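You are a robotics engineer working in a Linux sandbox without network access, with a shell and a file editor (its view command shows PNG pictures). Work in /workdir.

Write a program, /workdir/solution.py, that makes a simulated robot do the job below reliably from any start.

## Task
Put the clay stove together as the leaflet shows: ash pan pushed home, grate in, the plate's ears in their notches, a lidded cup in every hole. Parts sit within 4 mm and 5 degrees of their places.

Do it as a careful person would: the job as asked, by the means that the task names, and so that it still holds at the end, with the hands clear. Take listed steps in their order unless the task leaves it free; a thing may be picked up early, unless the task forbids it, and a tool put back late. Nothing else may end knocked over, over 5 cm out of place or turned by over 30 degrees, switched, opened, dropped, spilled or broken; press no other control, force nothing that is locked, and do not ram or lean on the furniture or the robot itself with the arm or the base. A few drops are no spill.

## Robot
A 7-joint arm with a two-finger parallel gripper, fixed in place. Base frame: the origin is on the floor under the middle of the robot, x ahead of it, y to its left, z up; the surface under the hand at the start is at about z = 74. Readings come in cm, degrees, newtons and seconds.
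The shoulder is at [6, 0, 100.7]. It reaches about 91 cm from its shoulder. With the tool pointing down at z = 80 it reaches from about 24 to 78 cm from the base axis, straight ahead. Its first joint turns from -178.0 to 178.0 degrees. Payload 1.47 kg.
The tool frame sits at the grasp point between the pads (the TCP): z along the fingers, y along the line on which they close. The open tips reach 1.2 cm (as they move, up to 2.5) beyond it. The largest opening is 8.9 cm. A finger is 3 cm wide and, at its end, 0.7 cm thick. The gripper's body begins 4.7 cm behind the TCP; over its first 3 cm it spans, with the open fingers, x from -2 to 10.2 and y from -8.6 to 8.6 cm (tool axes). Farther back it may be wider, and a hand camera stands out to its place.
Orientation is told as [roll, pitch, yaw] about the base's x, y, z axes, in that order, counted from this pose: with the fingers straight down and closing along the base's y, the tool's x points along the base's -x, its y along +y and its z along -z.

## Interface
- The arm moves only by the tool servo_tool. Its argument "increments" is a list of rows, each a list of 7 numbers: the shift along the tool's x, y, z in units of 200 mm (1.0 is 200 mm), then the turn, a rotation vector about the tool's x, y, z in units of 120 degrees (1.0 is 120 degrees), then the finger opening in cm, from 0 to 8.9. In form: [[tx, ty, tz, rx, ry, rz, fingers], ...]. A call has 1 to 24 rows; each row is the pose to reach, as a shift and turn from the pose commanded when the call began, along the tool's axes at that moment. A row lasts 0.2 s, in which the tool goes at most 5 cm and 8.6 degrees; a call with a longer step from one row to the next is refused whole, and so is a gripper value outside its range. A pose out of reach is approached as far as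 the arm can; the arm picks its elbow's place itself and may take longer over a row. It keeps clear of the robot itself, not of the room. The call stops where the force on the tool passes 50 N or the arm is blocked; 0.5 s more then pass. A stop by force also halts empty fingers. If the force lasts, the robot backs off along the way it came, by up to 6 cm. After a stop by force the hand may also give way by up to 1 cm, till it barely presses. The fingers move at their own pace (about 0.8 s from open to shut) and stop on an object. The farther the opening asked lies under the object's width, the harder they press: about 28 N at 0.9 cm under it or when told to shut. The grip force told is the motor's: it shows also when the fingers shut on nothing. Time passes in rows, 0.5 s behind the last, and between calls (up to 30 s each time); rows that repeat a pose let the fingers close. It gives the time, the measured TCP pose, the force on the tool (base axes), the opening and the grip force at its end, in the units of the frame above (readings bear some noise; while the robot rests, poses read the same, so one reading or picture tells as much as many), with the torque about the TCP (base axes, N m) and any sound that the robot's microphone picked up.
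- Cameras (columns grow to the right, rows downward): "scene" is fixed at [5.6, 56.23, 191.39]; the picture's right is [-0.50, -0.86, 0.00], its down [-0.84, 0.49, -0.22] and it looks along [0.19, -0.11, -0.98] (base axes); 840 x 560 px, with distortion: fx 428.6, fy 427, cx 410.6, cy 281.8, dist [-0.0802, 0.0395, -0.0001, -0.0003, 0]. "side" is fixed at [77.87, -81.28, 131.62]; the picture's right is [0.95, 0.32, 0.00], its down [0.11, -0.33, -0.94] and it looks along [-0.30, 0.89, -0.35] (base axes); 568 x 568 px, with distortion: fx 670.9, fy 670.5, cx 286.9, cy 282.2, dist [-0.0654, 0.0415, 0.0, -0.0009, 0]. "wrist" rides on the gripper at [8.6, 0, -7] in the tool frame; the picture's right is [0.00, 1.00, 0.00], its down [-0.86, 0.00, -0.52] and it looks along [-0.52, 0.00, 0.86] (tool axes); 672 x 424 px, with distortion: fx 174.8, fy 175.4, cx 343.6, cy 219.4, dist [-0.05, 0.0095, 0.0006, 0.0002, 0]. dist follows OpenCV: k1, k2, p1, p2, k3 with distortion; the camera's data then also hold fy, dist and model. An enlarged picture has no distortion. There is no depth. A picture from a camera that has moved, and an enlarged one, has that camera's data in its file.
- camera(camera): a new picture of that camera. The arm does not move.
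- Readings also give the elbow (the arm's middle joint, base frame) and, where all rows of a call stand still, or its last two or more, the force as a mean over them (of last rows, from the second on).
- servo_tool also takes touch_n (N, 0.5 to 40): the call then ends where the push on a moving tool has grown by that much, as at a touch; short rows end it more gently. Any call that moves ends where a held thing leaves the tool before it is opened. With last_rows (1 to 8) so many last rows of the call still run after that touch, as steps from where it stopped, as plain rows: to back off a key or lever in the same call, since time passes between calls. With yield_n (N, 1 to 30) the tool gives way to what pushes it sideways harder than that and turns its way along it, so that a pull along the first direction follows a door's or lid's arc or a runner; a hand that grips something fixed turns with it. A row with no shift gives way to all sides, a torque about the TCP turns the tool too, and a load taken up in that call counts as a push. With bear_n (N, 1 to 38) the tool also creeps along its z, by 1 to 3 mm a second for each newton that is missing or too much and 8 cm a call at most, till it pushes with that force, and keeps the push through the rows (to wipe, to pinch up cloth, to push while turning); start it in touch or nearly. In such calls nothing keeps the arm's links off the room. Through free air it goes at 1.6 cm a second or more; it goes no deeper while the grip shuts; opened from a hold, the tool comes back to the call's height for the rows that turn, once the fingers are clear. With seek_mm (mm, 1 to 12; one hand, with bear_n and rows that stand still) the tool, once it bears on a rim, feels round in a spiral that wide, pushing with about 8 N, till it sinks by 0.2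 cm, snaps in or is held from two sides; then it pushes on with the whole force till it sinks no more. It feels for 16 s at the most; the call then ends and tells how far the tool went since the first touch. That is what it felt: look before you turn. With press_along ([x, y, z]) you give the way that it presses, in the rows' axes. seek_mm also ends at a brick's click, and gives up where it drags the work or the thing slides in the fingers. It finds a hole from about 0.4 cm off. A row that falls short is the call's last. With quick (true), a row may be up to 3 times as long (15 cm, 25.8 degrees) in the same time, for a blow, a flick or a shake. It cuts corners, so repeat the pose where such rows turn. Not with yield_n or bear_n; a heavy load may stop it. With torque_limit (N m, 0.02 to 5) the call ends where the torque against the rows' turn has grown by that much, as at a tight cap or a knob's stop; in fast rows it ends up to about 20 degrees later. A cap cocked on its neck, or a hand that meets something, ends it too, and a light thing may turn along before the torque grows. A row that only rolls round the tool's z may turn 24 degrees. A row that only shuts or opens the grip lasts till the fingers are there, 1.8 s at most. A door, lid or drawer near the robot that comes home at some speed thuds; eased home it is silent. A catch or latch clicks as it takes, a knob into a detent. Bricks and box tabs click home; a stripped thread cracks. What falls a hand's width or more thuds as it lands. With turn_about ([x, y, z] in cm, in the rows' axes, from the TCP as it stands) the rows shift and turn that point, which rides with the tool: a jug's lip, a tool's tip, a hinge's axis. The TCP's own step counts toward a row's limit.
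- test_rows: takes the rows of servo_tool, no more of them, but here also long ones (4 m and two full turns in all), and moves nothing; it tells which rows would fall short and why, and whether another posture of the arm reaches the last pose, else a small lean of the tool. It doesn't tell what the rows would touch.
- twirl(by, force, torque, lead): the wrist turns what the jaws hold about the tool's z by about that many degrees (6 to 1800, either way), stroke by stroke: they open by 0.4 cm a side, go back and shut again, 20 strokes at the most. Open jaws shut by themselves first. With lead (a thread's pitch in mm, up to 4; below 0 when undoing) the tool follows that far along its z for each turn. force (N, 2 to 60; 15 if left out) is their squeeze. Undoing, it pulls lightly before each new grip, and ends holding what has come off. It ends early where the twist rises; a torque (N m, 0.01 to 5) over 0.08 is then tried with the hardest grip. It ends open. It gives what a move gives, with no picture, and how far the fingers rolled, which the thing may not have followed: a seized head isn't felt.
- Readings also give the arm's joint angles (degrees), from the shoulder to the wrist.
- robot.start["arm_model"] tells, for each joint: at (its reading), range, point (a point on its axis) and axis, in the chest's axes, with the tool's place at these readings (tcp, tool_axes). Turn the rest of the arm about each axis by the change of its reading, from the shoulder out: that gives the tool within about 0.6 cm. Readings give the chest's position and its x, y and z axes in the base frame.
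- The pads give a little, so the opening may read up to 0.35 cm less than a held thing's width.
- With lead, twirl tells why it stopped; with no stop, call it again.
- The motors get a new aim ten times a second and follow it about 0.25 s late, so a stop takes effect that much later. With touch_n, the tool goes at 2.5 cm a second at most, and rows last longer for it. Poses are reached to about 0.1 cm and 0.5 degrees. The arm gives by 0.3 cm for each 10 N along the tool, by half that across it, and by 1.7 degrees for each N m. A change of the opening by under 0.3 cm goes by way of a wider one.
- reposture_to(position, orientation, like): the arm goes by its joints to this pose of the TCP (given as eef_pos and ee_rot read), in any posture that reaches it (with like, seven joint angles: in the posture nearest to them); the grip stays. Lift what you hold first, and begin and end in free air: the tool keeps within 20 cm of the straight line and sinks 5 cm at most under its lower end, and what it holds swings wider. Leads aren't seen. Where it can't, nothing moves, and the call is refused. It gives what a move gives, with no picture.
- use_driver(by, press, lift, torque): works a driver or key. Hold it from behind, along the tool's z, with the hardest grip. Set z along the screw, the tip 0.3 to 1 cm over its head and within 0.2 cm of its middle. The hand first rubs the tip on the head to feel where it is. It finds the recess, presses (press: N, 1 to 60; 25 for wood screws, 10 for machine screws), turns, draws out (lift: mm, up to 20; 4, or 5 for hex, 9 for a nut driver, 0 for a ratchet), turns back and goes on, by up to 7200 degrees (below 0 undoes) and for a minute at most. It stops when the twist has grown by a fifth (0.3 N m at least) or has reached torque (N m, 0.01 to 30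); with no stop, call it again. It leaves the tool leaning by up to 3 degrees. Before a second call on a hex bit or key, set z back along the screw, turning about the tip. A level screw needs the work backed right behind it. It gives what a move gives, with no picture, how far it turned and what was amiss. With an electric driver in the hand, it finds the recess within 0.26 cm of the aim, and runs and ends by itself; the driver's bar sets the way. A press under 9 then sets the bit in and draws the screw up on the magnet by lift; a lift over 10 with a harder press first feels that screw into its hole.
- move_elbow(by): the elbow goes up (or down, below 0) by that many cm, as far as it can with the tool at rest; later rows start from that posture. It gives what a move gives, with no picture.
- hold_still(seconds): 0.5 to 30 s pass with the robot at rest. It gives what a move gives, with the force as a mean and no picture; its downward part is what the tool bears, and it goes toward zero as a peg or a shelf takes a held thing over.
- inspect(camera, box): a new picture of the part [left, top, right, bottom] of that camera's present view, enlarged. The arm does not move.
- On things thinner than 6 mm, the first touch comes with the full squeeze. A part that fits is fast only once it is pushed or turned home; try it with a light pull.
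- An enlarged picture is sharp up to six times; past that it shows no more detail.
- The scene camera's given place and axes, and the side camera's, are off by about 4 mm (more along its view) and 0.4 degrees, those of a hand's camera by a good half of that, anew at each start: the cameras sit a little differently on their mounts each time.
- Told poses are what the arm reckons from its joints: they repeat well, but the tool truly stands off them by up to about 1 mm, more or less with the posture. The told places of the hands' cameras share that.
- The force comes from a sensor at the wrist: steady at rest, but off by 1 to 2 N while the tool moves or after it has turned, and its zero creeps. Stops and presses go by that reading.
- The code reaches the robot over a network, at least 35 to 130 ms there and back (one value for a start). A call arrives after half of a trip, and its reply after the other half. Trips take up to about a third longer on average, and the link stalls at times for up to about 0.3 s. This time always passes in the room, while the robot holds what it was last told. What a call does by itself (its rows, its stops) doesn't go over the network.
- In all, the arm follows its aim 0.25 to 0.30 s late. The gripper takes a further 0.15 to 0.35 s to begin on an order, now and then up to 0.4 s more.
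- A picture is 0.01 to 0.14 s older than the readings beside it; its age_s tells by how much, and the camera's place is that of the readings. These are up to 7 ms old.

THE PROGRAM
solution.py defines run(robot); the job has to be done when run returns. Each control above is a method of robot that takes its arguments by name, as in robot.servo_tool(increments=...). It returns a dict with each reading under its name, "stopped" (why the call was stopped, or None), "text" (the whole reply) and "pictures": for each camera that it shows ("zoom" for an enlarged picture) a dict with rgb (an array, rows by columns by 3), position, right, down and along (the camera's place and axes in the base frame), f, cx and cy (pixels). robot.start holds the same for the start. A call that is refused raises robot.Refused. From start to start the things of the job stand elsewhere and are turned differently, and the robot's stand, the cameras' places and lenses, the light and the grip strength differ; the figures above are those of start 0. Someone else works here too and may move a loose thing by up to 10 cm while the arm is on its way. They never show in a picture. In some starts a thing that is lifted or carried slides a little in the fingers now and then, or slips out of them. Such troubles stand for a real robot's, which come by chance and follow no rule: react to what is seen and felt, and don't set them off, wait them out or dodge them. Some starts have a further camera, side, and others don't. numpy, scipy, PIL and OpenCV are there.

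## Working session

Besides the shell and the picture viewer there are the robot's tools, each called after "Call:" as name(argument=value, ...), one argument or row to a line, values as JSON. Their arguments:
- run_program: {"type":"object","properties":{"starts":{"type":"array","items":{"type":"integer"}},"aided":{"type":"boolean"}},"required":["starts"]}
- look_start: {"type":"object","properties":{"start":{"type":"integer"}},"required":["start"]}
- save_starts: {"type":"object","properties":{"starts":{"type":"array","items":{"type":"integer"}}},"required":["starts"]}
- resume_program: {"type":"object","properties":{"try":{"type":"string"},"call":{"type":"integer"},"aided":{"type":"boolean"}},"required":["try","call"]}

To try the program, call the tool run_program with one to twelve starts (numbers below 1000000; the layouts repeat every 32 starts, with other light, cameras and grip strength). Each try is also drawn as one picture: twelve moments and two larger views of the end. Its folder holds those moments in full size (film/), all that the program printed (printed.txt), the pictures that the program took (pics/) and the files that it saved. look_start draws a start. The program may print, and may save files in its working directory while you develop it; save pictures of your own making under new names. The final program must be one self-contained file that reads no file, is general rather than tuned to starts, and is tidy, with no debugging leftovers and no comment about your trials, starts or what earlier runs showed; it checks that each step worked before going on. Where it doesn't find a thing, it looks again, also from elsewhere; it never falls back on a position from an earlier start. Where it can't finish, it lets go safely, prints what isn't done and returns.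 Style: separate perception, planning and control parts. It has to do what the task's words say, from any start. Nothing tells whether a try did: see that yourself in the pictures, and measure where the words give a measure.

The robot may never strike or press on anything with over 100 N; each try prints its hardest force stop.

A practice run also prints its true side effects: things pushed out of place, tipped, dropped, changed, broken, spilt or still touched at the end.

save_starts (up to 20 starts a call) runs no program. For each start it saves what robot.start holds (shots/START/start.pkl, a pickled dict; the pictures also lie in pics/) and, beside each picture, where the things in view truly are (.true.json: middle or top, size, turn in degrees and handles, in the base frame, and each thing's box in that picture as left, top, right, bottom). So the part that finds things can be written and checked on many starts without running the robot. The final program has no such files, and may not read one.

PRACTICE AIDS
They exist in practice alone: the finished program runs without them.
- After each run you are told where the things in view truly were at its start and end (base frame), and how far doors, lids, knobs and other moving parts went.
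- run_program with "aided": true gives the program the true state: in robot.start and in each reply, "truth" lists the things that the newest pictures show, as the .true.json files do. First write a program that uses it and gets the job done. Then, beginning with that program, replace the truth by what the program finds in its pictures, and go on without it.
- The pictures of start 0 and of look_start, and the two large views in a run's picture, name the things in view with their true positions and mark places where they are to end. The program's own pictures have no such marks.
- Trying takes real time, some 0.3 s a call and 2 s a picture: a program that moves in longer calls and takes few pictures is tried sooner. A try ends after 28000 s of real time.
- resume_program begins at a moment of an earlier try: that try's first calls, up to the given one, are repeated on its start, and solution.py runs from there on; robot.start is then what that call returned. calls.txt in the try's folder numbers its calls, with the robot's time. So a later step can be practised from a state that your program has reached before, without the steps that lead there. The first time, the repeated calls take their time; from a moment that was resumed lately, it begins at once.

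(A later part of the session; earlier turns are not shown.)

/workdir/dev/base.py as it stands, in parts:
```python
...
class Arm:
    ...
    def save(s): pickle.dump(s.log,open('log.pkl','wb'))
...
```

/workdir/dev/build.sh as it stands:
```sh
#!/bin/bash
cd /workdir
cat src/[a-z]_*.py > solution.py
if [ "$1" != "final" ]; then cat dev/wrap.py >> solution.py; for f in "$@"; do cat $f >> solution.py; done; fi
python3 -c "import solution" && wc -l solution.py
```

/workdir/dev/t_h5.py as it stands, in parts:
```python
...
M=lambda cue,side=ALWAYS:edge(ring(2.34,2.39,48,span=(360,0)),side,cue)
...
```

Call:
run_program(
  starts=[5016,5019,5023,5017],
  aided=true,
)

```text
start 5016: the program ran to its end; ended at 657 s after 410 calls; force stops 0; side effects: none; picture: runs/039_start5016/film.png
truly, at the start (base frame, cm): clay stove middle [42.5, -12.8, 79.3], turned -84.0 degrees; ash pan middle [29.1, 31.3, 75.6], turned 159.0 degrees; fire grate middle [29.8, 7.4, 75.7], turned -80.0 degrees; mould plate middle [60.6, 28.2, 76.2], turned -106.0 degrees; clay cake cup middle [42.9, -32.8, 75.2], turned -93.0 degrees; clay cup lid middle [34.1, -32.3, 75.7], turned 114.0 degrees; clay cake cup middle [52.5, -37.9, 75.2], turned -94.0 degrees; clay cup lid middle [31.7, -57.4, 75.7], turned 38.0 degrees; clay cake cup middle [52.5, -50.4, 75.2], turned 10.0 degrees; clay cup lid middle [22.3, -31.1, 75.7], turned 21.0 degrees; clay cake cup middle [24.1, -7.1, 75.2], turned -84.0 degrees; clay cup lid middle [23.1, -22.0, 75.7], turned -141.0 degrees; clay cake cup middle [25.7, -39.5, 75.2], turned -75.0 degrees; clay cup lid middle [23.0, -49.7, 75.7], turned -107.0 degrees; clay cake cup middle [39.7, -43.6, 75.2], turned -99.0 degrees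; clay cup lid middle [42.8, -55.1, 75.7], turned 149.0 degrees
truly, at the end (base frame, cm): clay stove middle [42.5, -12.8, 79.3], turned -84.0 degrees; ash pan middle [37.1, -13.3, 76.2], turned -84.0 degrees; fire grate middle [42.5, -12.9, 80.7], turned -120.0 degrees; mould plate middle [42.6, -12.9, 85.9], turned -85.0 degrees; clay cake cup middle [49.4, -12.2, 85.1], turned -58.0 degrees; clay cup lid middle [49.2, -12.2, 87.4], turned 150.0 degrees; clay cake cup middle [45.3, -6.7, 85.1], turned -104.0 degrees; clay cup lid middle [35.8, -13.4, 87.4], turned 75.0 degrees; clay cake cup middle [35.8, -13.5, 85.1], turned -15.0 degrees; clay cup lid middle [46.5, -18.5, 87.4], turned 55.0 degrees; clay cake cup middle [46.6, -18.5, 85.1], turned 130.0 degrees; clay cup lid middle [45.3, -6.8, 87.4], turned -62.0 degrees; clay cake cup middle [38.7, -7.4, 85.1], turned -24.0 degrees; clay cup lid middle [39.8, -19.1, 87.4], turned -70.0 degrees; clay cake cup middle [39.8, -19.1, 85.1], turned -49.0 degrees; clay cup lid middle [38.7, -7.3, 87.4], turned -161.0 degrees
ash pan: the cup is no longer where it was
The stove is put together.

start 5019: the program ran to its end; ended at 679 s after 436 calls; force stops 0; side effects: none; picture: runs/039_start5019/film.png
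truly, at the start (base frame, cm): clay stove middle [56.6, 3.8, 79.3], turned -90.0 degrees; ash pan middle [44.9, 38.1, 75.6], turned -4.0 degrees; fire grate middle [36.6, 13.3, 75.7], turned -92.0 degrees; mould plate middle [75.1, 31.3, 76.2], turned 4.0 degrees; clay cake cup middle [61.8, -16.6, 75.2], turned -174.0 degrees; clay cup lid middle [49.3, -36.9, 75.7], turned 158.0 degrees; clay cake cup middle [49.5, -47.9, 75.2], turned 42.0 degrees; clay cup lid middle [50.4, -27.8, 75.7], turned -78.0 degrees; clay cake cup middle [60.2, -37.7, 75.2], turned -156.0 degrees; clay cup lid middle [39.3, -10.8, 75.7], turned 15.0 degrees; clay cake cup middle [59.4, -24.9, 75.2], turned -121.0 degrees; clay cup lid middle [35.4, -36.6, 75.7], turned -6.0 degrees; clay cake cup middle [48.8, -15.6, 75.2], turned 46.0 degrees; clay cup lid middle [36.2, 1.4, 75.7], turned -89.0 degrees; clay cake cup middle [32.8, -19.6, 75.2], turned -118.0 degrees; clay cup lid middle [63.4, -50.4, 75.7], turned 77.0 degrees
truly, at the end (base frame, cm): clay stove middle [56.6, 3.8, 79.3], turned -90.0 degrees; ash pan middle [51.1, 3.8, 76.2], turned -90.0 degrees; fire grate middle [56.7, 3.8, 80.7], turned -118.0 degrees; mould plate middle [56.5, 3.8, 85.9], turned -90.0 degrees; clay cake cup middle [59.8, 9.7, 85.1], turned 177.0 degrees; clay cup lid middle [53.2, -2.2, 87.4], turned -157.0 degrees; clay cake cup middle [49.7, 3.7, 85.1], turned 162.0 degrees; clay cup lid middle [52.9, 9.7, 87.4], turned -29.0 degrees; clay cake cup middle [53.2, -2.2, 85.1], turned -116.0 degrees; clay cup lid middle [59.8, 9.7, 87.4], turned 46.0 degrees; clay cake cup middle [60.0, -2.1, 85.1], turned -46.0 degrees; clay cup lid middle [49.8, 3.7, 87.4], turned 52.0 degrees; clay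 cake cup middle [63.4, 3.9, 85.1], turned 61.0 degrees; clay cup lid middle [60.0, -2.2, 87.4], turned -48.0 degrees; clay cake cup middle [52.9, 9.7, 85.1], turned -72.0 degrees; clay cup lid middle [63.4, 3.8, 87.4], turned 123.0 degrees
cups: the arm did not arrive: stopped in row 11: the held thing left the tool
The stove is put together.

start 5023: the program ran to its end; ended at 616 s after 386 calls; force stops 0; side effects: none; picture: runs/039_start5023/film.png
truly, at the start (base frame, cm): clay stove middle [50.0, 20.0, 79.3], turned -90.0 degrees; ash pan middle [31.7, 63.2, 75.6], turned -25.0 degrees; fire grate middle [33.6, 38.7, 75.7], turned -94.0 degrees; mould plate middle [56.1, 47.8, 76.2], turned -174.0 degrees; clay cake cup middle [56.2, 1.8, 75.2], turned 19.0 degrees; clay cup lid middle [29.1, -27.2, 75.7], turned -70.0 degrees; clay cake cup middle [47.0, 3.7, 75.2], turned 86.0 degrees; clay cup lid middle [39.4, -7.7, 75.7], turned 1.0 degrees; clay cake cup middle [59.7, -29.6, 75.2], turned -54.0 degrees; clay cup lid middle [59.8, -13.5, 75.7], turned -92.0 degrees; clay cake cup middle [49.5, -25.2, 75.2], turned 154.0 degrees; clay cup lid middle [30.3, 26.4, 75.7], turned 123.0 degrees; clay cake cup middle [31.3, 7.2, 75.2], turned 141.0 degrees; clay cup lid middle [31.7, -4.0, 75.7], turned 166.0 degrees; clay cake cup middle [46.0, -15.7, 75.2], turned -150.0 degrees; clay cup lid middle [47.6, -6.4, 75.7], turned 118.0 degrees
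truly, at the end (base frame, cm): clay stove middle [50.0, 20.0, 79.3], turned -90.0 degrees; ash pan middle [44.5, 20.1, 76.2], turned -90.0 degrees; fire grate middle [50.0, 20.0, 80.7], turned -124.0 degrees; mould plate middle [50.1, 20.0, 85.9], turned 90.0 degrees; clay cake cup middle [53.5, 26.0, 85.1], turned 138.0 degrees; clay cup lid middle [43.4, 20.0, 87.4], turned 4.0 degrees; clay cake cup middle [56.9, 20.0, 85.1], turned -169.0 degrees; clay cup lid middle [53.5, 25.9, 87.4], turned 47.0 degrees; clay cake cup middle [43.3, 20.0, 85.1], turned 51.0 degrees; clay cup lid middle [46.7, 14.1, 87.4], turned -64.0 degrees; clay cake cup middle [46.8, 14.1, 85.1], turned -161.0 degrees; clay cup lid middle [46.6, 25.9, 87.4], turned 107.0 degrees; clay cake cup middle [53.5, 14.1, 85.1], turned -146.0 degrees; clay cup lid middle [53.4, 14.1, 87.4], turned -161.0 degrees; clay cake cup middle [46.6, 25.9, 85.1], turned -120.0 degrees; clay cup lid middle [56.9, 19.9, 87.4], turned 145.0 degrees
The stove is put together.

start 5017: the program ran to its end; ended at 669 s after 442 calls; force stops 0; side effects: none; picture: runs/039_start5017/film.png
truly, at the start (base frame, cm): clay stove middle [50.5, 16.6, 79.3], turned -89.0 degrees; ash pan middle [30.2, 58.9, 75.6], turned -1.0 degrees; fire grate middle [33.4, 35.7, 75.7], turned -84.0 degrees; mould plate middle [61.9, 51.7, 76.2], turned 52.0 degrees; clay cake cup middle [58.8, -9.0, 75.2], turned 85.0 degrees; clay cup lid middle [36.3, -10.4, 75.7], turned -112.0 degrees; clay cake cup middle [50.1, -22.7, 75.2], turned 83.0 degrees; clay cup lid middle [56.9, -32.9, 75.7], turned -115.0 degrees; clay cake cup middle [58.1, -22.0, 75.2], turned 178.0 degrees; clay cup lid middle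 [41.0, -24.3, 75.7], turned -120.0 degrees; clay cake cup middle [48.5, -1.0, 75.2], turned -94.0 degrees; clay cup lid middle [39.0, -0.9, 75.7], turned -77.0 degrees; clay cake cup middle [47.5, -9.5, 75.2], turned 75.0 degrees; clay cup lid middle [31.4, -23.4, 75.7], turned -121.0 degrees; clay cake cup middle [44.4, -34.0, 75.2], turned -165.0 degrees; clay cup lid middle [32.1, 14.4, 75.7], turned -36.0 degrees
truly, at the end (base frame, cm): clay stove middle [50.5, 16.6, 79.3], turned -89.0 degrees; ash pan middle [45.0, 16.6, 76.2], turned -88.0 degrees; fire grate middle [50.6, 16.7, 80.7], turned -117.0 degrees; mould plate middle [50.6, 16.6, 85.9], turned 91.0 degrees; clay cake cup middle [54.2, 10.8, 85.1], turned 148.0 degrees; clay cup lid middle [54.2, 10.8, 87.4], turned -81.0 degrees; clay cake cup middle [47.3, 10.6, 85.1], turned 127.0 degrees; clay cup lid middle [43.8, 16.5, 87.4], turned -48.0 degrees; clay cake cup middle [47.1, 22.5, 85.1], turned -167.0 degrees; clay cup lid middle [47.1, 22.5, 87.4], turned -62.0 degrees; clay cake cup middle [57.4, 16.7, 85.1], turned -16.0 degrees; clay cup lid middle [57.4, 16.8, 87.4], turned -62.0 degrees; clay cake cup middle [54.0, 22.6, 85.1], turned -179.0 degrees; clay cup lid middle [47.3, 10.5, 87.4], turned -64.0 degrees; clay cake cup middle [43.8, 16.5, 85.1], turned -52.0 degrees; clay cup lid middle [54.0, 22.6, 87.4], turned -72.0 degrees
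ash pan: the lid is no longer where it was
cups: the arm did not arrive: stopped in row 7: the held thing left the tool
lids: the arm did not arrive: stopped in row 12: the held thing left the tool
The stove is put together.
```

```bash
cd /workdir; cp /tmp/solution_038.py solution.py; for r in 5019 5016; do echo == $r; sed -n 20,125p runs/038_start$r/calls.txt | awk '{printf "%s:%s:%s ", $1,$2,substr($4,1,4)}'; echo; ls runs/038_start$r/pics | grep png | head -40 | tr '\n' ' '; echo; done
```

```text
== 5019
20:37.9:came 21:38.5:insp 22:40.0:serv 23:41.1:hold 24:41.2:insp 25:42.4:serv 26:44.9:serv 27:46.3:serv 28:48.4:serv 29:51.4:serv 30:53.5:serv 31:54.9:serv 32:56.7:serv 33:59.7:serv 34:61.9:repo 35:65.8:serv 36:66.9:hold 37:67.0:came 38:67.4:insp 39:68.7:serv 40:69.8:hold 41:69.8:insp 42:71.1:serv 43:73.5:serv 44:75.0:serv 45:78.3:serv 46:81.4:serv 47:83.5:serv 48:84.7:serv 49:86.3:serv 50:91.6:serv 51:93.0:serv 52:94.1:hold 53:94.2:came 54:94.5:insp 55:96.5:serv 56:97.5:hold 57:97.6:insp 58:98.9:serv 59:101.3:serv 60:102.8:serv 61:108.1:serv 62:113.1:serv 63:114.2:serv 64:115.2:hold 65:115.3:insp 66:119.3:serv 67:121.7:serv 68:127.0:serv 69:128.7:serv 70:131.9:serv 71:133.2:serv 72:135.4:serv 73:136.5:hold 74:136.6:came 75:141.4:serv 76:142.5:hold 77:142.6:insp 78:147.1:serv 79:148.2:hold 80:148.3:came 81:148.6:insp 82:150.5:serv 83:151.6:hold 84:151.7:insp 85:153.0:serv 86:155.4:serv 87:156.6:serv 88:161.8:serv 89:163.5:serv 90:164.5:hold 91:164.6:insp 92:168.2:serv 93:173.0:serv 94:174.6:serv 95:175.8:serv 96:178.0:serv 97:179.9:serv 98:181.1:hold 99:181.1:insp 100:183.0:serv 101:185.6:serv 102:190.6:serv 103:193.9:serv 104:195.9:serv 105:197.3:serv 106:198.4:hold 107:198.5:insp 108:204.1:serv 109:205.3:serv 110:206.4:hold 111:206.5:came 112:206.8:insp 113:208.3:serv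 114:209.4:hold 115:209.5:insp 116:210.7:serv 117:213.2:serv 118:214.6:serv 119:218.2:serv 120:219.2:hold 121:219.3:insp 122:220.6:serv 123:223.8:serv 124:227.0:serv 125:228.2:serv 
000_scene.png 000_side.png 000_wrist.png 001_wrist.png 002_scene.png 004_scene.png 009_zoom.png 013_zoom.png 017_zoom.png 021_zoom.png 025_wrist.png 026_zoom.png 029_zoom.png 047_wrist.png 048_zoom.png 051_zoom.png 067_wrist.png 068_zoom.png 072_zoom.png 082_zoom.png 094_wrist.png 098_zoom.png 101_wrist.png 102_zoom.png 106_zoom.png 114_zoom.png 123_zoom.png 133_zoom.png 138_wrist.png 139_zoom.png 142_zoom.png 149_zoom.png 157_zoom.png 160_wrist.png 161_zoom.png 164_zoom.png 171_zoom.png 179_zoom.png 185_wrist.png 186_zoom.png 
== 5016
20:40.5:hold 21:40.6:came 22:41.1:insp 23:42.4:serv 24:43.6:hold 25:43.7:insp 26:45.0:serv 27:47.4:serv 28:48.9:serv 29:55.4:serv 30:57.4:serv 31:60.5:serv 32:62.6:serv 33:63.9:serv 34:65.5:serv 35:66.7:hold 36:66.8:came 37:70.6:serv 38:71.6:repo 39:74.9:serv 40:76.1:hold 41:76.2:insp 42:79.8:serv 43:81.0:hold 44:81.1:came 45:81.6:insp 46:82.9:serv 47:84.1:hold 48:84.2:insp 49:85.5:serv 50:87.9:serv 51:89.4:serv 52:92.8:serv 53:95.8:serv 54:98.0:serv 55:99.4:serv 56:101.1:serv 57:106.5:serv 58:109.5:serv 59:110.6:hold 60:110.8:came 61:111.3:insp 62:113.2:serv 63:114.3:hold 64:114.5:insp 65:115.8:serv 66:118.3:serv 67:119.5:serv 68:124.9:serv 69:130.1:serv 70:131.2:hold 71:131.3:insp 72:134.5:serv 73:139.5:serv 74:141.2:serv 75:142.7:serv 76:144.9:serv 77:146.8:serv 78:148.0:hold 79:148.1:insp 80:150.0:serv 81:152.6:serv 82:157.7:serv 83:160.9:serv 84:162.9:serv 85:164.4:serv 86:165.5:hold 87:165.6:insp 88:172.1:serv 89:174.3:serv 90:175.5:hold 91:175.6:came 92:176.1:insp 93:177.6:serv 94:178.7:hold 95:178.8:insp 96:179.0:came 97:180.5:serv 98:182.3:serv 99:183.4:hold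 100:183.6:came 101:187.1:serv 102:189.7:repo 103:193.1:serv 104:194.2:hold 105:194.3:insp 106:200.9:serv 107:202.1:hold 108:202.2:came 109:202.8:insp 110:204.3:serv 111:205.4:hold 112:205.5:insp 113:206.8:serv 114:209.3:serv 115:210.7:serv 116:215.4:serv 117:216.5:hold 118:216.7:insp 119:218.0:serv 120:221.2:serv 121:224.3:serv 122:225.8:serv 123:227.6:serv 124:228.8:hold 125:228.9:insp 
000_scene.png 000_side.png 000_wrist.png 001_wrist.png 002_scene.png 004_scene.png 011_zoom.png 015_zoom.png 019_zoom.png 023_zoom.png 027_wrist.png 028_zoom.png 031_zoom.png 046_wrist.png 053_zoom.png 056_wrist.png 058_zoom.png 061_zoom.png 077_wrist.png 078_zoom.png 082_zoom.png 091_zoom.png 101_zoom.png 110_zoom.png 115_wrist.png 116_zoom.png 119_zoom.png 120_wrist.png 125_wrist.png 131_zoom.png 134_wrist.png 135_zoom.png 139_zoom.png 146_zoom.png 154_zoom.png 157_wrist.png 158_zoom.png 161_zoom.png 168_zoom.png 176_zoom.png 
```

```bash
cd /workdir; cat > dev/peek.py <<'EOF'
def run(robot):
    s=robot.start
    print({k:s[k] for k in s if k not in('pictures','truth','text','arm_model','chest position','chest axes')})
    print(s.get('text','')[:400])
    robot.camera(camera='wrist')
    r=robot.camera(camera='scene')
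    for o in r.get('truth',[]): print(o['name'],o['centre'],o.get('yaw'),o.get('tilt'),o.get('foot_top_z'))
EOF
cp dev/peek.py solution.py; python3 - <<'EOF'
from PIL import Image
fs=['082_zoom','094_wrist','098_zoom']
ims=[Image.open(f'/workdir/runs/038_start5019/pics/{f}.png').convert('RGB') for f in fs]
ims=[i.resize((int(i.width*420/i.height),420)) for i in ims]
W=sum(i.width for i in ims); M=Image.new('RGB',(W,420)); x=0
for i in ims: M.paste(i,(x,0)); x+=i.width
M.save('/workdir/view/p5019.png')
EOF
```

```text
(no output)
```

Call:
resume_program(
  try="038_start5019",
  call=66,
  aided=true,
)

```text
start 5019: the program ran to its end; ended at 120 s after 2 calls; force stops 0; side effects: cs pan is still touched; picture: runs/040_start5019/film.png
truly, at the start (base frame, cm): clay stove middle [56.6, 3.8, 79.3], turned -90.0 degrees; ash pan middle [44.9, 38.1, 75.6], turned -4.0 degrees; fire grate middle [36.6, 13.3, 75.7], turned -92.0 degrees; mould plate middle [75.1, 31.3, 76.2], turned 4.0 degrees; clay cake cup middle [61.8, -16.6, 75.2], turned -174.0 degrees; clay cup lid middle [49.3, -36.9, 75.7], turned 158.0 degrees; clay cake cup middle [49.5, -47.9, 75.2], turned 42.0 degrees; clay cup lid middle [50.4, -27.8, 75.7], turned -78.0 degrees; clay cake cup middle [60.2, -37.7, 75.2], turned -156.0 degrees; clay cup lid middle [39.3, -10.8, 75.7], turned 15.0 degrees; clay cake cup middle [59.4, -24.9, 75.2], turned -121.0 degrees; clay cup lid middle [35.4, -36.6, 75.7], turned -6.0 degrees; clay cake cup middle [48.8, -15.6, 75.2], turned 46.0 degrees; clay cup lid middle [36.2, 1.4, 75.7], turned -89.0 degrees; clay cake cup middle [32.8, -19.6, 75.2], turned -118.0 degrees; clay cup lid middle [63.4, -50.4, 75.7], turned 77.0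 degrees
truly, at the end (base frame, cm): clay stove middle [56.6, 3.8, 79.3], turned -90.0 degrees; ash pan middle [37.2, 3.7, 76.0], turned -90.0 degrees; fire grate middle [38.6, 21.3, 75.7], turned -88.0 degrees; mould plate middle [75.1, 31.3, 76.2], turned 4.0 degrees; clay cake cup middle [61.8, -16.6, 75.2], turned -174.0 degrees; clay cup lid middle [49.3, -36.9, 75.7], turned 158.0 degrees; clay cake cup middle [49.5, -47.9, 75.2], turned 42.0 degrees; clay cup lid middle [50.4, -27.8, 75.7], turned -78.0 degrees; clay cake cup middle [60.2, -37.7, 75.2], turned -156.0 degrees; clay cup lid middle [39.3, -10.8, 75.7], turned 15.0 degrees; clay cake cup middle [59.4, -24.9, 75.2], turned -121.0 degrees; clay cup lid middle [35.4, -36.6, 75.7], turned -6.0 degrees; clay cake cup middle [48.8, -15.6, 75.2], turned 46.0 degrees; clay cup lid middle [40.2, -22.6, 75.7], turned -78.0 degrees; clay cake cup middle [32.8, -19.6, 75.2], turned -118.0 degrees; clay cup lid middle [63.4, -50.4, 75.7], turned 77.0 degrees
{'stopped': "stopped in row 15: the force on the tool changed by as much as was asked; the commanded pose now lies on the row's line, as far along as the tool got", 'time_s': 119.3, 'eef_pos': [37.01, 3.72, 77.21], 'ee_rot': [0.1, -6.2, 0.4], 'force': [-0.9, 0.2, 1.0], 'torque': [-0.08, -0.17, -0.01], 'grip_width': 7.42, 'finger_force': 27.7, 'joint angles': [32.9, -7.1, -29.3, 165.9, -14.9, 14.6, -162.6], 'elbow': [8.2, -1.7, 130.28], "joints allow a turn about the tool's z of": [350.0, -10.0], 'stopped in row 15': "the force on the tool changed by as much as was asked; the commanded pose now lies on the row's line, as far along as the tool got"}
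time_s: 119.3
eef_pos: [37.01, 3.72, 77.21]
ee_rot: [0.1, -6.2, 0.4]
force: [-0.9, 0.2, 1.0]
torque: [-0.08, -0.17, -0.01]
grip_width: 7.42
finger_force: 27.7
joint angles: [32.9, -7.1, -29.3, 165.9, -14.9, 14.6, -162.6]
elbow: [8.2, -1.7, 130.28]
joints allow a turn about the tool's z of: [350.0, -10.0]
chest position: [-0.02, 0.01, 100.69]
chest axes: [[1.0, 0.0, 0.0001], [0.0, 1.0, 0.0], [-0.00
clay stove [56.6, 3.8, 79.3] -90.0 0 [74.0, 84.6]
ash pan [37.2, 3.8, 76.0] -90.0 3 [74.0, 78.0]
fire grate [38.6, 21.3, 75.7] -88.0 0 [74.0, 77.4]
mould plate [75.1, 31.3, 76.2] 4.0 0 [74.0, 78.4]
clay cake cup [61.8, -16.6, 75.2] -174.0 0 [74.0, 76.4]
clay cup lid [49.3, -36.9, 75.7] 158.0 0 [74.0, 77.3]
clay cake cup [49.5, -47.9, 75.2] 42.0 0 [74.0, 76.4]
clay cup lid [50.4, -27.8, 75.7] -78.0 0 [74.0, 77.3]
clay cake cup [60.2, -37.7, 75.2] -156.0 0 [74.0, 76.4]
clay cup lid [39.3, -10.8, 75.7] 15.0 0 [74.0, 77.3]
clay cake cup [59.4, -24.9, 75.2] -121.0 0 [74.0, 76.4]
clay cup lid [35.4, -36.6, 75.7] -6.0 0 [74.0, 77.3]
clay cake cup [48.8, -15.6, 75.2] 46.0 0 [74.0, 76.4]
clay cup lid [40.2, -22.6, 75.7] -78.0 0 [74.0, 77.3]
clay cake cup [32.8, -19.6, 75.2] -118.0 0 [74.0, 76.4]
clay cup lid [63.4, -50.4, 75.7] 77.0 0 [74.0, 77.3]
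```

View /workdir/view/p5019.png

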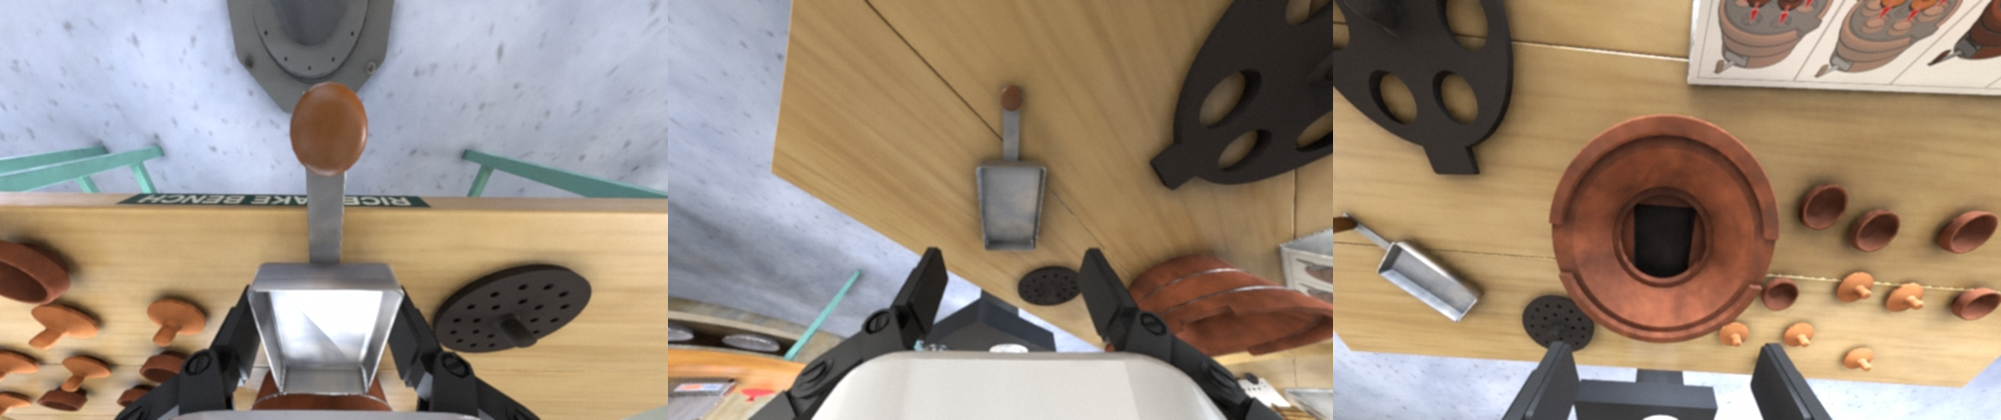

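Call:
resume_program(
  try="038_start5019",
  call=65,
  aided=true,
)

```text
start 5019: the program ran to its end; ended at 116 s after 2 calls; force stops 0; side effects: cs pan is still touched; picture: runs/041_start5019/film.png
truly, at the start (base frame, cm): clay stove middle [56.6, 3.8, 79.3], turned -90.0 degrees; ash pan middle [44.9, 38.1, 75.6], turned -4.0 degrees; fire grate middle [36.6, 13.3, 75.7], turned -92.0 degrees; mould plate middle [75.1, 31.3, 76.2], turned 4.0 degrees; clay cake cup middle [61.8, -16.6, 75.2], turned -174.0 degrees; clay cup lid middle [49.3, -36.9, 75.7], turned 158.0 degrees; clay cake cup middle [49.5, -47.9, 75.2], turned 42.0 degrees; clay cup lid middle [50.4, -27.8, 75.7], turned -78.0 degrees; clay cake cup middle [60.2, -37.7, 75.2], turned -156.0 degrees; clay cup lid middle [39.3, -10.8, 75.7], turned 15.0 degrees; clay cake cup middle [59.4, -24.9, 75.2], turned -121.0 degrees; clay cup lid middle [35.4, -36.6, 75.7], turned -6.0 degrees; clay cake cup middle [48.8, -15.6, 75.2], turned 46.0 degrees; clay cup lid middle [36.2, 1.4, 75.7], turned -89.0 degrees; clay cake cup middle [32.8, -19.6, 75.2], turned -118.0 degrees; clay cup lid middle [63.4, -50.4, 75.7], turned 77.0 degrees
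truly, at the end (base frame, cm): clay stove middle [56.6, 3.8, 79.3], turned -90.0 degrees; ash pan middle [32.0, 3.6, 79.7], turned -89.0 degrees; fire grate middle [38.6, 21.3, 75.7], turned -88.0 degrees; mould plate middle [75.1, 31.3, 76.2], turned 4.0 degrees; clay cake cup middle [61.8, -16.6, 75.2], turned -174.0 degrees; clay cup lid middle [49.3, -36.9, 75.7], turned 158.0 degrees; clay cake cup middle [49.5, -47.9, 75.2], turned 42.0 degrees; clay cup lid middle [50.4, -27.8, 75.7], turned -78.0 degrees; clay cake cup middle [60.2, -37.7, 75.2], turned -156.0 degrees; clay cup lid middle [39.3, -10.8, 75.7], turned 15.0 degrees; clay cake cup middle [59.4, -24.9, 75.2], turned -121.0 degrees; clay cup lid middle [35.4, -36.6, 75.7], turned -6.0 degrees; clay cake cup middle [48.8, -15.6, 75.2], turned 46.0 degrees; clay cup lid middle [40.2, -22.6, 75.7], turned -78.0 degrees; clay cake cup middle [32.8, -19.6, 75.2], turned -118.0 degrees; clay cup lid middle [63.4, -50.4, 75.7], turned 77.0 degrees
{'stopped': None, 'time_s': 115.3, 'eef_pos': [31.96, 3.61, 80.35], 'ee_rot': [-0.1, -5.3, 0.4], 'force': [0.6, 1.7, -1.5], 'torque': [-0.27, 0.11, -0.04], 'grip_width': 7.42, 'finger_force': 28.0, 'joint angles': [25.3, -27.4, -23.6, 173.7, -23.8, 28.4, -156.1], 'elbow': [-1.49, -5.91, 128.89], '1.11 times; it has an f, cx and cy of its own': ''}
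1.11 times; it has an f, cx and cy of its own
clay stove [56.6, 3.8, 79.3] -90.0 0 [74.0, 84.6]
ash pan [32.0, 3.6, 79.7] -89.0 0 [78.0, 81.3]
fire grate [38.6, 21.3, 75.7] -88.0 0 [74.0, 77.4]
mould plate [75.1, 31.3, 76.2] 4.0 0 [74.0, 78.4]
clay cake cup [61.8, -16.6, 75.2] -174.0 0 [74.0, 76.4]
clay cup lid [49.3, -36.9, 75.7] 158.0 0 [74.0, 77.3]
clay cake cup [49.5, -47.9, 75.2] 42.0 0 [74.0, 76.4]
clay cup lid [50.4, -27.8, 75.7] -78.0 0 [74.0, 77.3]
clay cake cup [60.2, -37.7, 75.2] -156.0 0 [74.0, 76.4]
clay cup lid [39.3, -10.8, 75.7] 15.0 0 [74.0, 77.3]
clay cake cup [59.4, -24.9, 75.2] -121.0 0 [74.0, 76.4]
clay cup lid [35.4, -36.6, 75.7] -6.0 0 [74.0, 77.3]
clay cake cup [48.8, -15.6, 75.2] 46.0 0 [74.0, 76.4]
clay cup lid [40.2, -22.6, 75.7] -78.0 0 [74.0, 77.3]
clay cake cup [32.8, -19.6, 75.2] -118.0 0 [74.0, 76.4]
clay cup lid [63.4, -50.4, 75.7] 77.0 0 [74.0, 77.3]
```

Call:
resume_program(
  try="038_start5016",
  call=32,
  aided=true,
)

```text
start 5016: the program ran to its end; ended at 63 s after 2 calls; force stops 0; side effects: cs cup4 is still touched; picture: runs/042_start5016/film.png
truly, at the start (base frame, cm): clay stove middle [42.5, -12.8, 79.3], turned -84.0 degrees; ash pan middle [29.1, 31.3, 75.6], turned 159.0 degrees; fire grate middle [29.8, 7.4, 75.7], turned -80.0 degrees; mould plate middle [60.6, 28.2, 76.2], turned -106.0 degrees; clay cake cup middle [42.9, -32.8, 75.2], turned -93.0 degrees; clay cup lid middle [34.1, -32.3, 75.7], turned 114.0 degrees; clay cake cup middle [52.5, -37.9, 75.2], turned -94.0 degrees; clay cup lid middle [31.7, -57.4, 75.7], turned 38.0 degrees; clay cake cup middle [52.5, -50.4, 75.2], turned 10.0 degrees; clay cup lid middle [22.3, -31.1, 75.7], turned 21.0 degrees; clay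 cake cup middle [24.1, -7.1, 75.2], turned -84.0 degrees; clay cup lid middle [23.1, -22.0, 75.7], turned -141.0 degrees; clay cake cup middle [25.7, -39.5, 75.2], turned -75.0 degrees; clay cup lid middle [23.0, -49.7, 75.7], turned -107.0 degrees; clay cake cup middle [39.7, -43.6, 75.2], turned -99.0 degrees; clay cup lid middle [42.8, -55.1, 75.7], turned 149.0 degrees
truly, at the end (base frame, cm): clay stove middle [42.5, -12.8, 79.3], turned -84.0 degrees; ash pan middle [29.1, 31.3, 75.6], turned 159.0 degrees; fire grate middle [29.8, 7.4, 75.7], turned -80.0 degrees; mould plate middle [60.6, 28.2, 76.2], turned -106.0 degrees; clay cake cup middle [42.9, -32.8, 75.2], turned -93.0 degrees; clay cup lid middle [34.1, -32.3, 75.7], turned 114.0 degrees; clay cake cup middle [52.5, -37.9, 75.2], turned -94.0 degrees; clay cup lid middle [31.7, -57.4, 75.7], turned 38.0 degrees; clay cake cup middle [52.5, -50.4, 75.2], turned 10.0 degrees; clay cup lid middle [22.3, -31.1, 75.7], turned 21.0 degrees; clay cake cup middle [43.2, 9.8, 75.2], turned -174.0 degrees; clay cup lid middle [23.1, -22.0, 75.7], turned -141.0 degrees; clay cake cup middle [25.7, -39.5, 75.2], turned -75.0 degrees; clay cup lid middle [23.0, -49.7, 75.7], turned -107.0 degrees; clay cake cup middle [39.7, -43.6, 75.2], turned -99.0 degrees; clay cup lid middle [42.8, -55.1, 75.7], turned 149.0 degrees
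{'stopped': "stopped in row 8: the force on the tool changed by as much as was asked; the commanded pose now lies on the row's line, as far along as the tool got", 'time_s': 62.6, 'eef_pos': [42.5, 10.17, 77.96], 'ee_rot': [-0.3, 38.1, 149.4], 'force': [-0.1, 0.4, 0.3], 'torque': [0.0, 0.01, -0.01], 'grip_width': 5.36, 'finger_force': 28.1, 'joint angles': [-67.1, -37.7, 96.6, 161.3, -36.7, -4.5, 104.5], 'elbow': [3.7, 19.0, 123.5], "joints allow a turn about the tool's z of": [160.0, -310.0], 'stopped in row 8': "the force on the tool changed by as much as was asked; the commanded pose now lies on the row's line, as far along as the tool got"}
time_s: 62.6
eef_pos: [42.5, 10.17, 77.96]
ee_rot: [-0.3, 38.1, 149.4]
force: [-0.1, 0.4, 0.3]
torque: [0.0, 0.01, -0.01]
grip_width: 5.36
finger_force: 28.1
joint angles: [-67.1, -37.7, 96.6, 161.3, -36.7, -4.5, 104.5]
elbow: [3.7, 19.0, 123.5]
joints allow a turn about the tool's z of: [160.0, -310.0]
chest position: [-0.02, 0.0, 100.69]
chest axes: [[1.0, 0.0, 0.0], [0.0, 1.0, 0.0], [0.0, 0.0, 
clay stove [42.5, -12.8, 79.3] -84.0 0 [74.0, 84.6]
ash pan [29.1, 31.3, 75.6] 159.0 0 [74.0, 77.2]
fire grate [29.8, 7.4, 75.7] -80.0 0 [74.0, 77.4]
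mould plate [60.6, 28.2, 76.2] -106.0 0 [74.0, 78.4]
clay cake cup [42.9, -32.8, 75.2] -93.0 0 [74.0, 76.4]
clay cup lid [34.1, -32.3, 75.7] 114.0 0 [74.0, 77.3]
clay cake cup [52.5, -37.9, 75.2] -94.0 0 [74.0, 76.4]
clay cup lid [31.7, -57.4, 75.7] 38.0 0 [74.0, 77.3]
clay cake cup [52.5, -50.4, 75.2] 10.0 0 [74.0, 76.4]
clay cup lid [22.3, -31.1, 75.7] 21.0 0 [74.0, 77.3]
clay cake cup [43.2, 9.8, 75.2] -174.0 0 [74.0, 76.4]
clay cup lid [23.1, -22.0, 75.7] -141.0 0 [74.0, 77.3]
clay cake cup [25.7, -39.5, 75.2] -75.0 0 [74.0, 76.4]
clay cup lid [23.0, -49.7, 75.7] -107.0 0 [74.0, 77.3]
clay cake cup [39.7, -43.6, 75.2] -99.0 0 [74.0, 76.4]
clay cup lid [42.8, -55.1, 75.7] 149.0 0 [74.0, 77.3]
```

```bash
cd /workdir; dev/build.sh final; cmp solution.py /tmp/solution_038.py && echo same
```

```text
1852 solution.py
same
```

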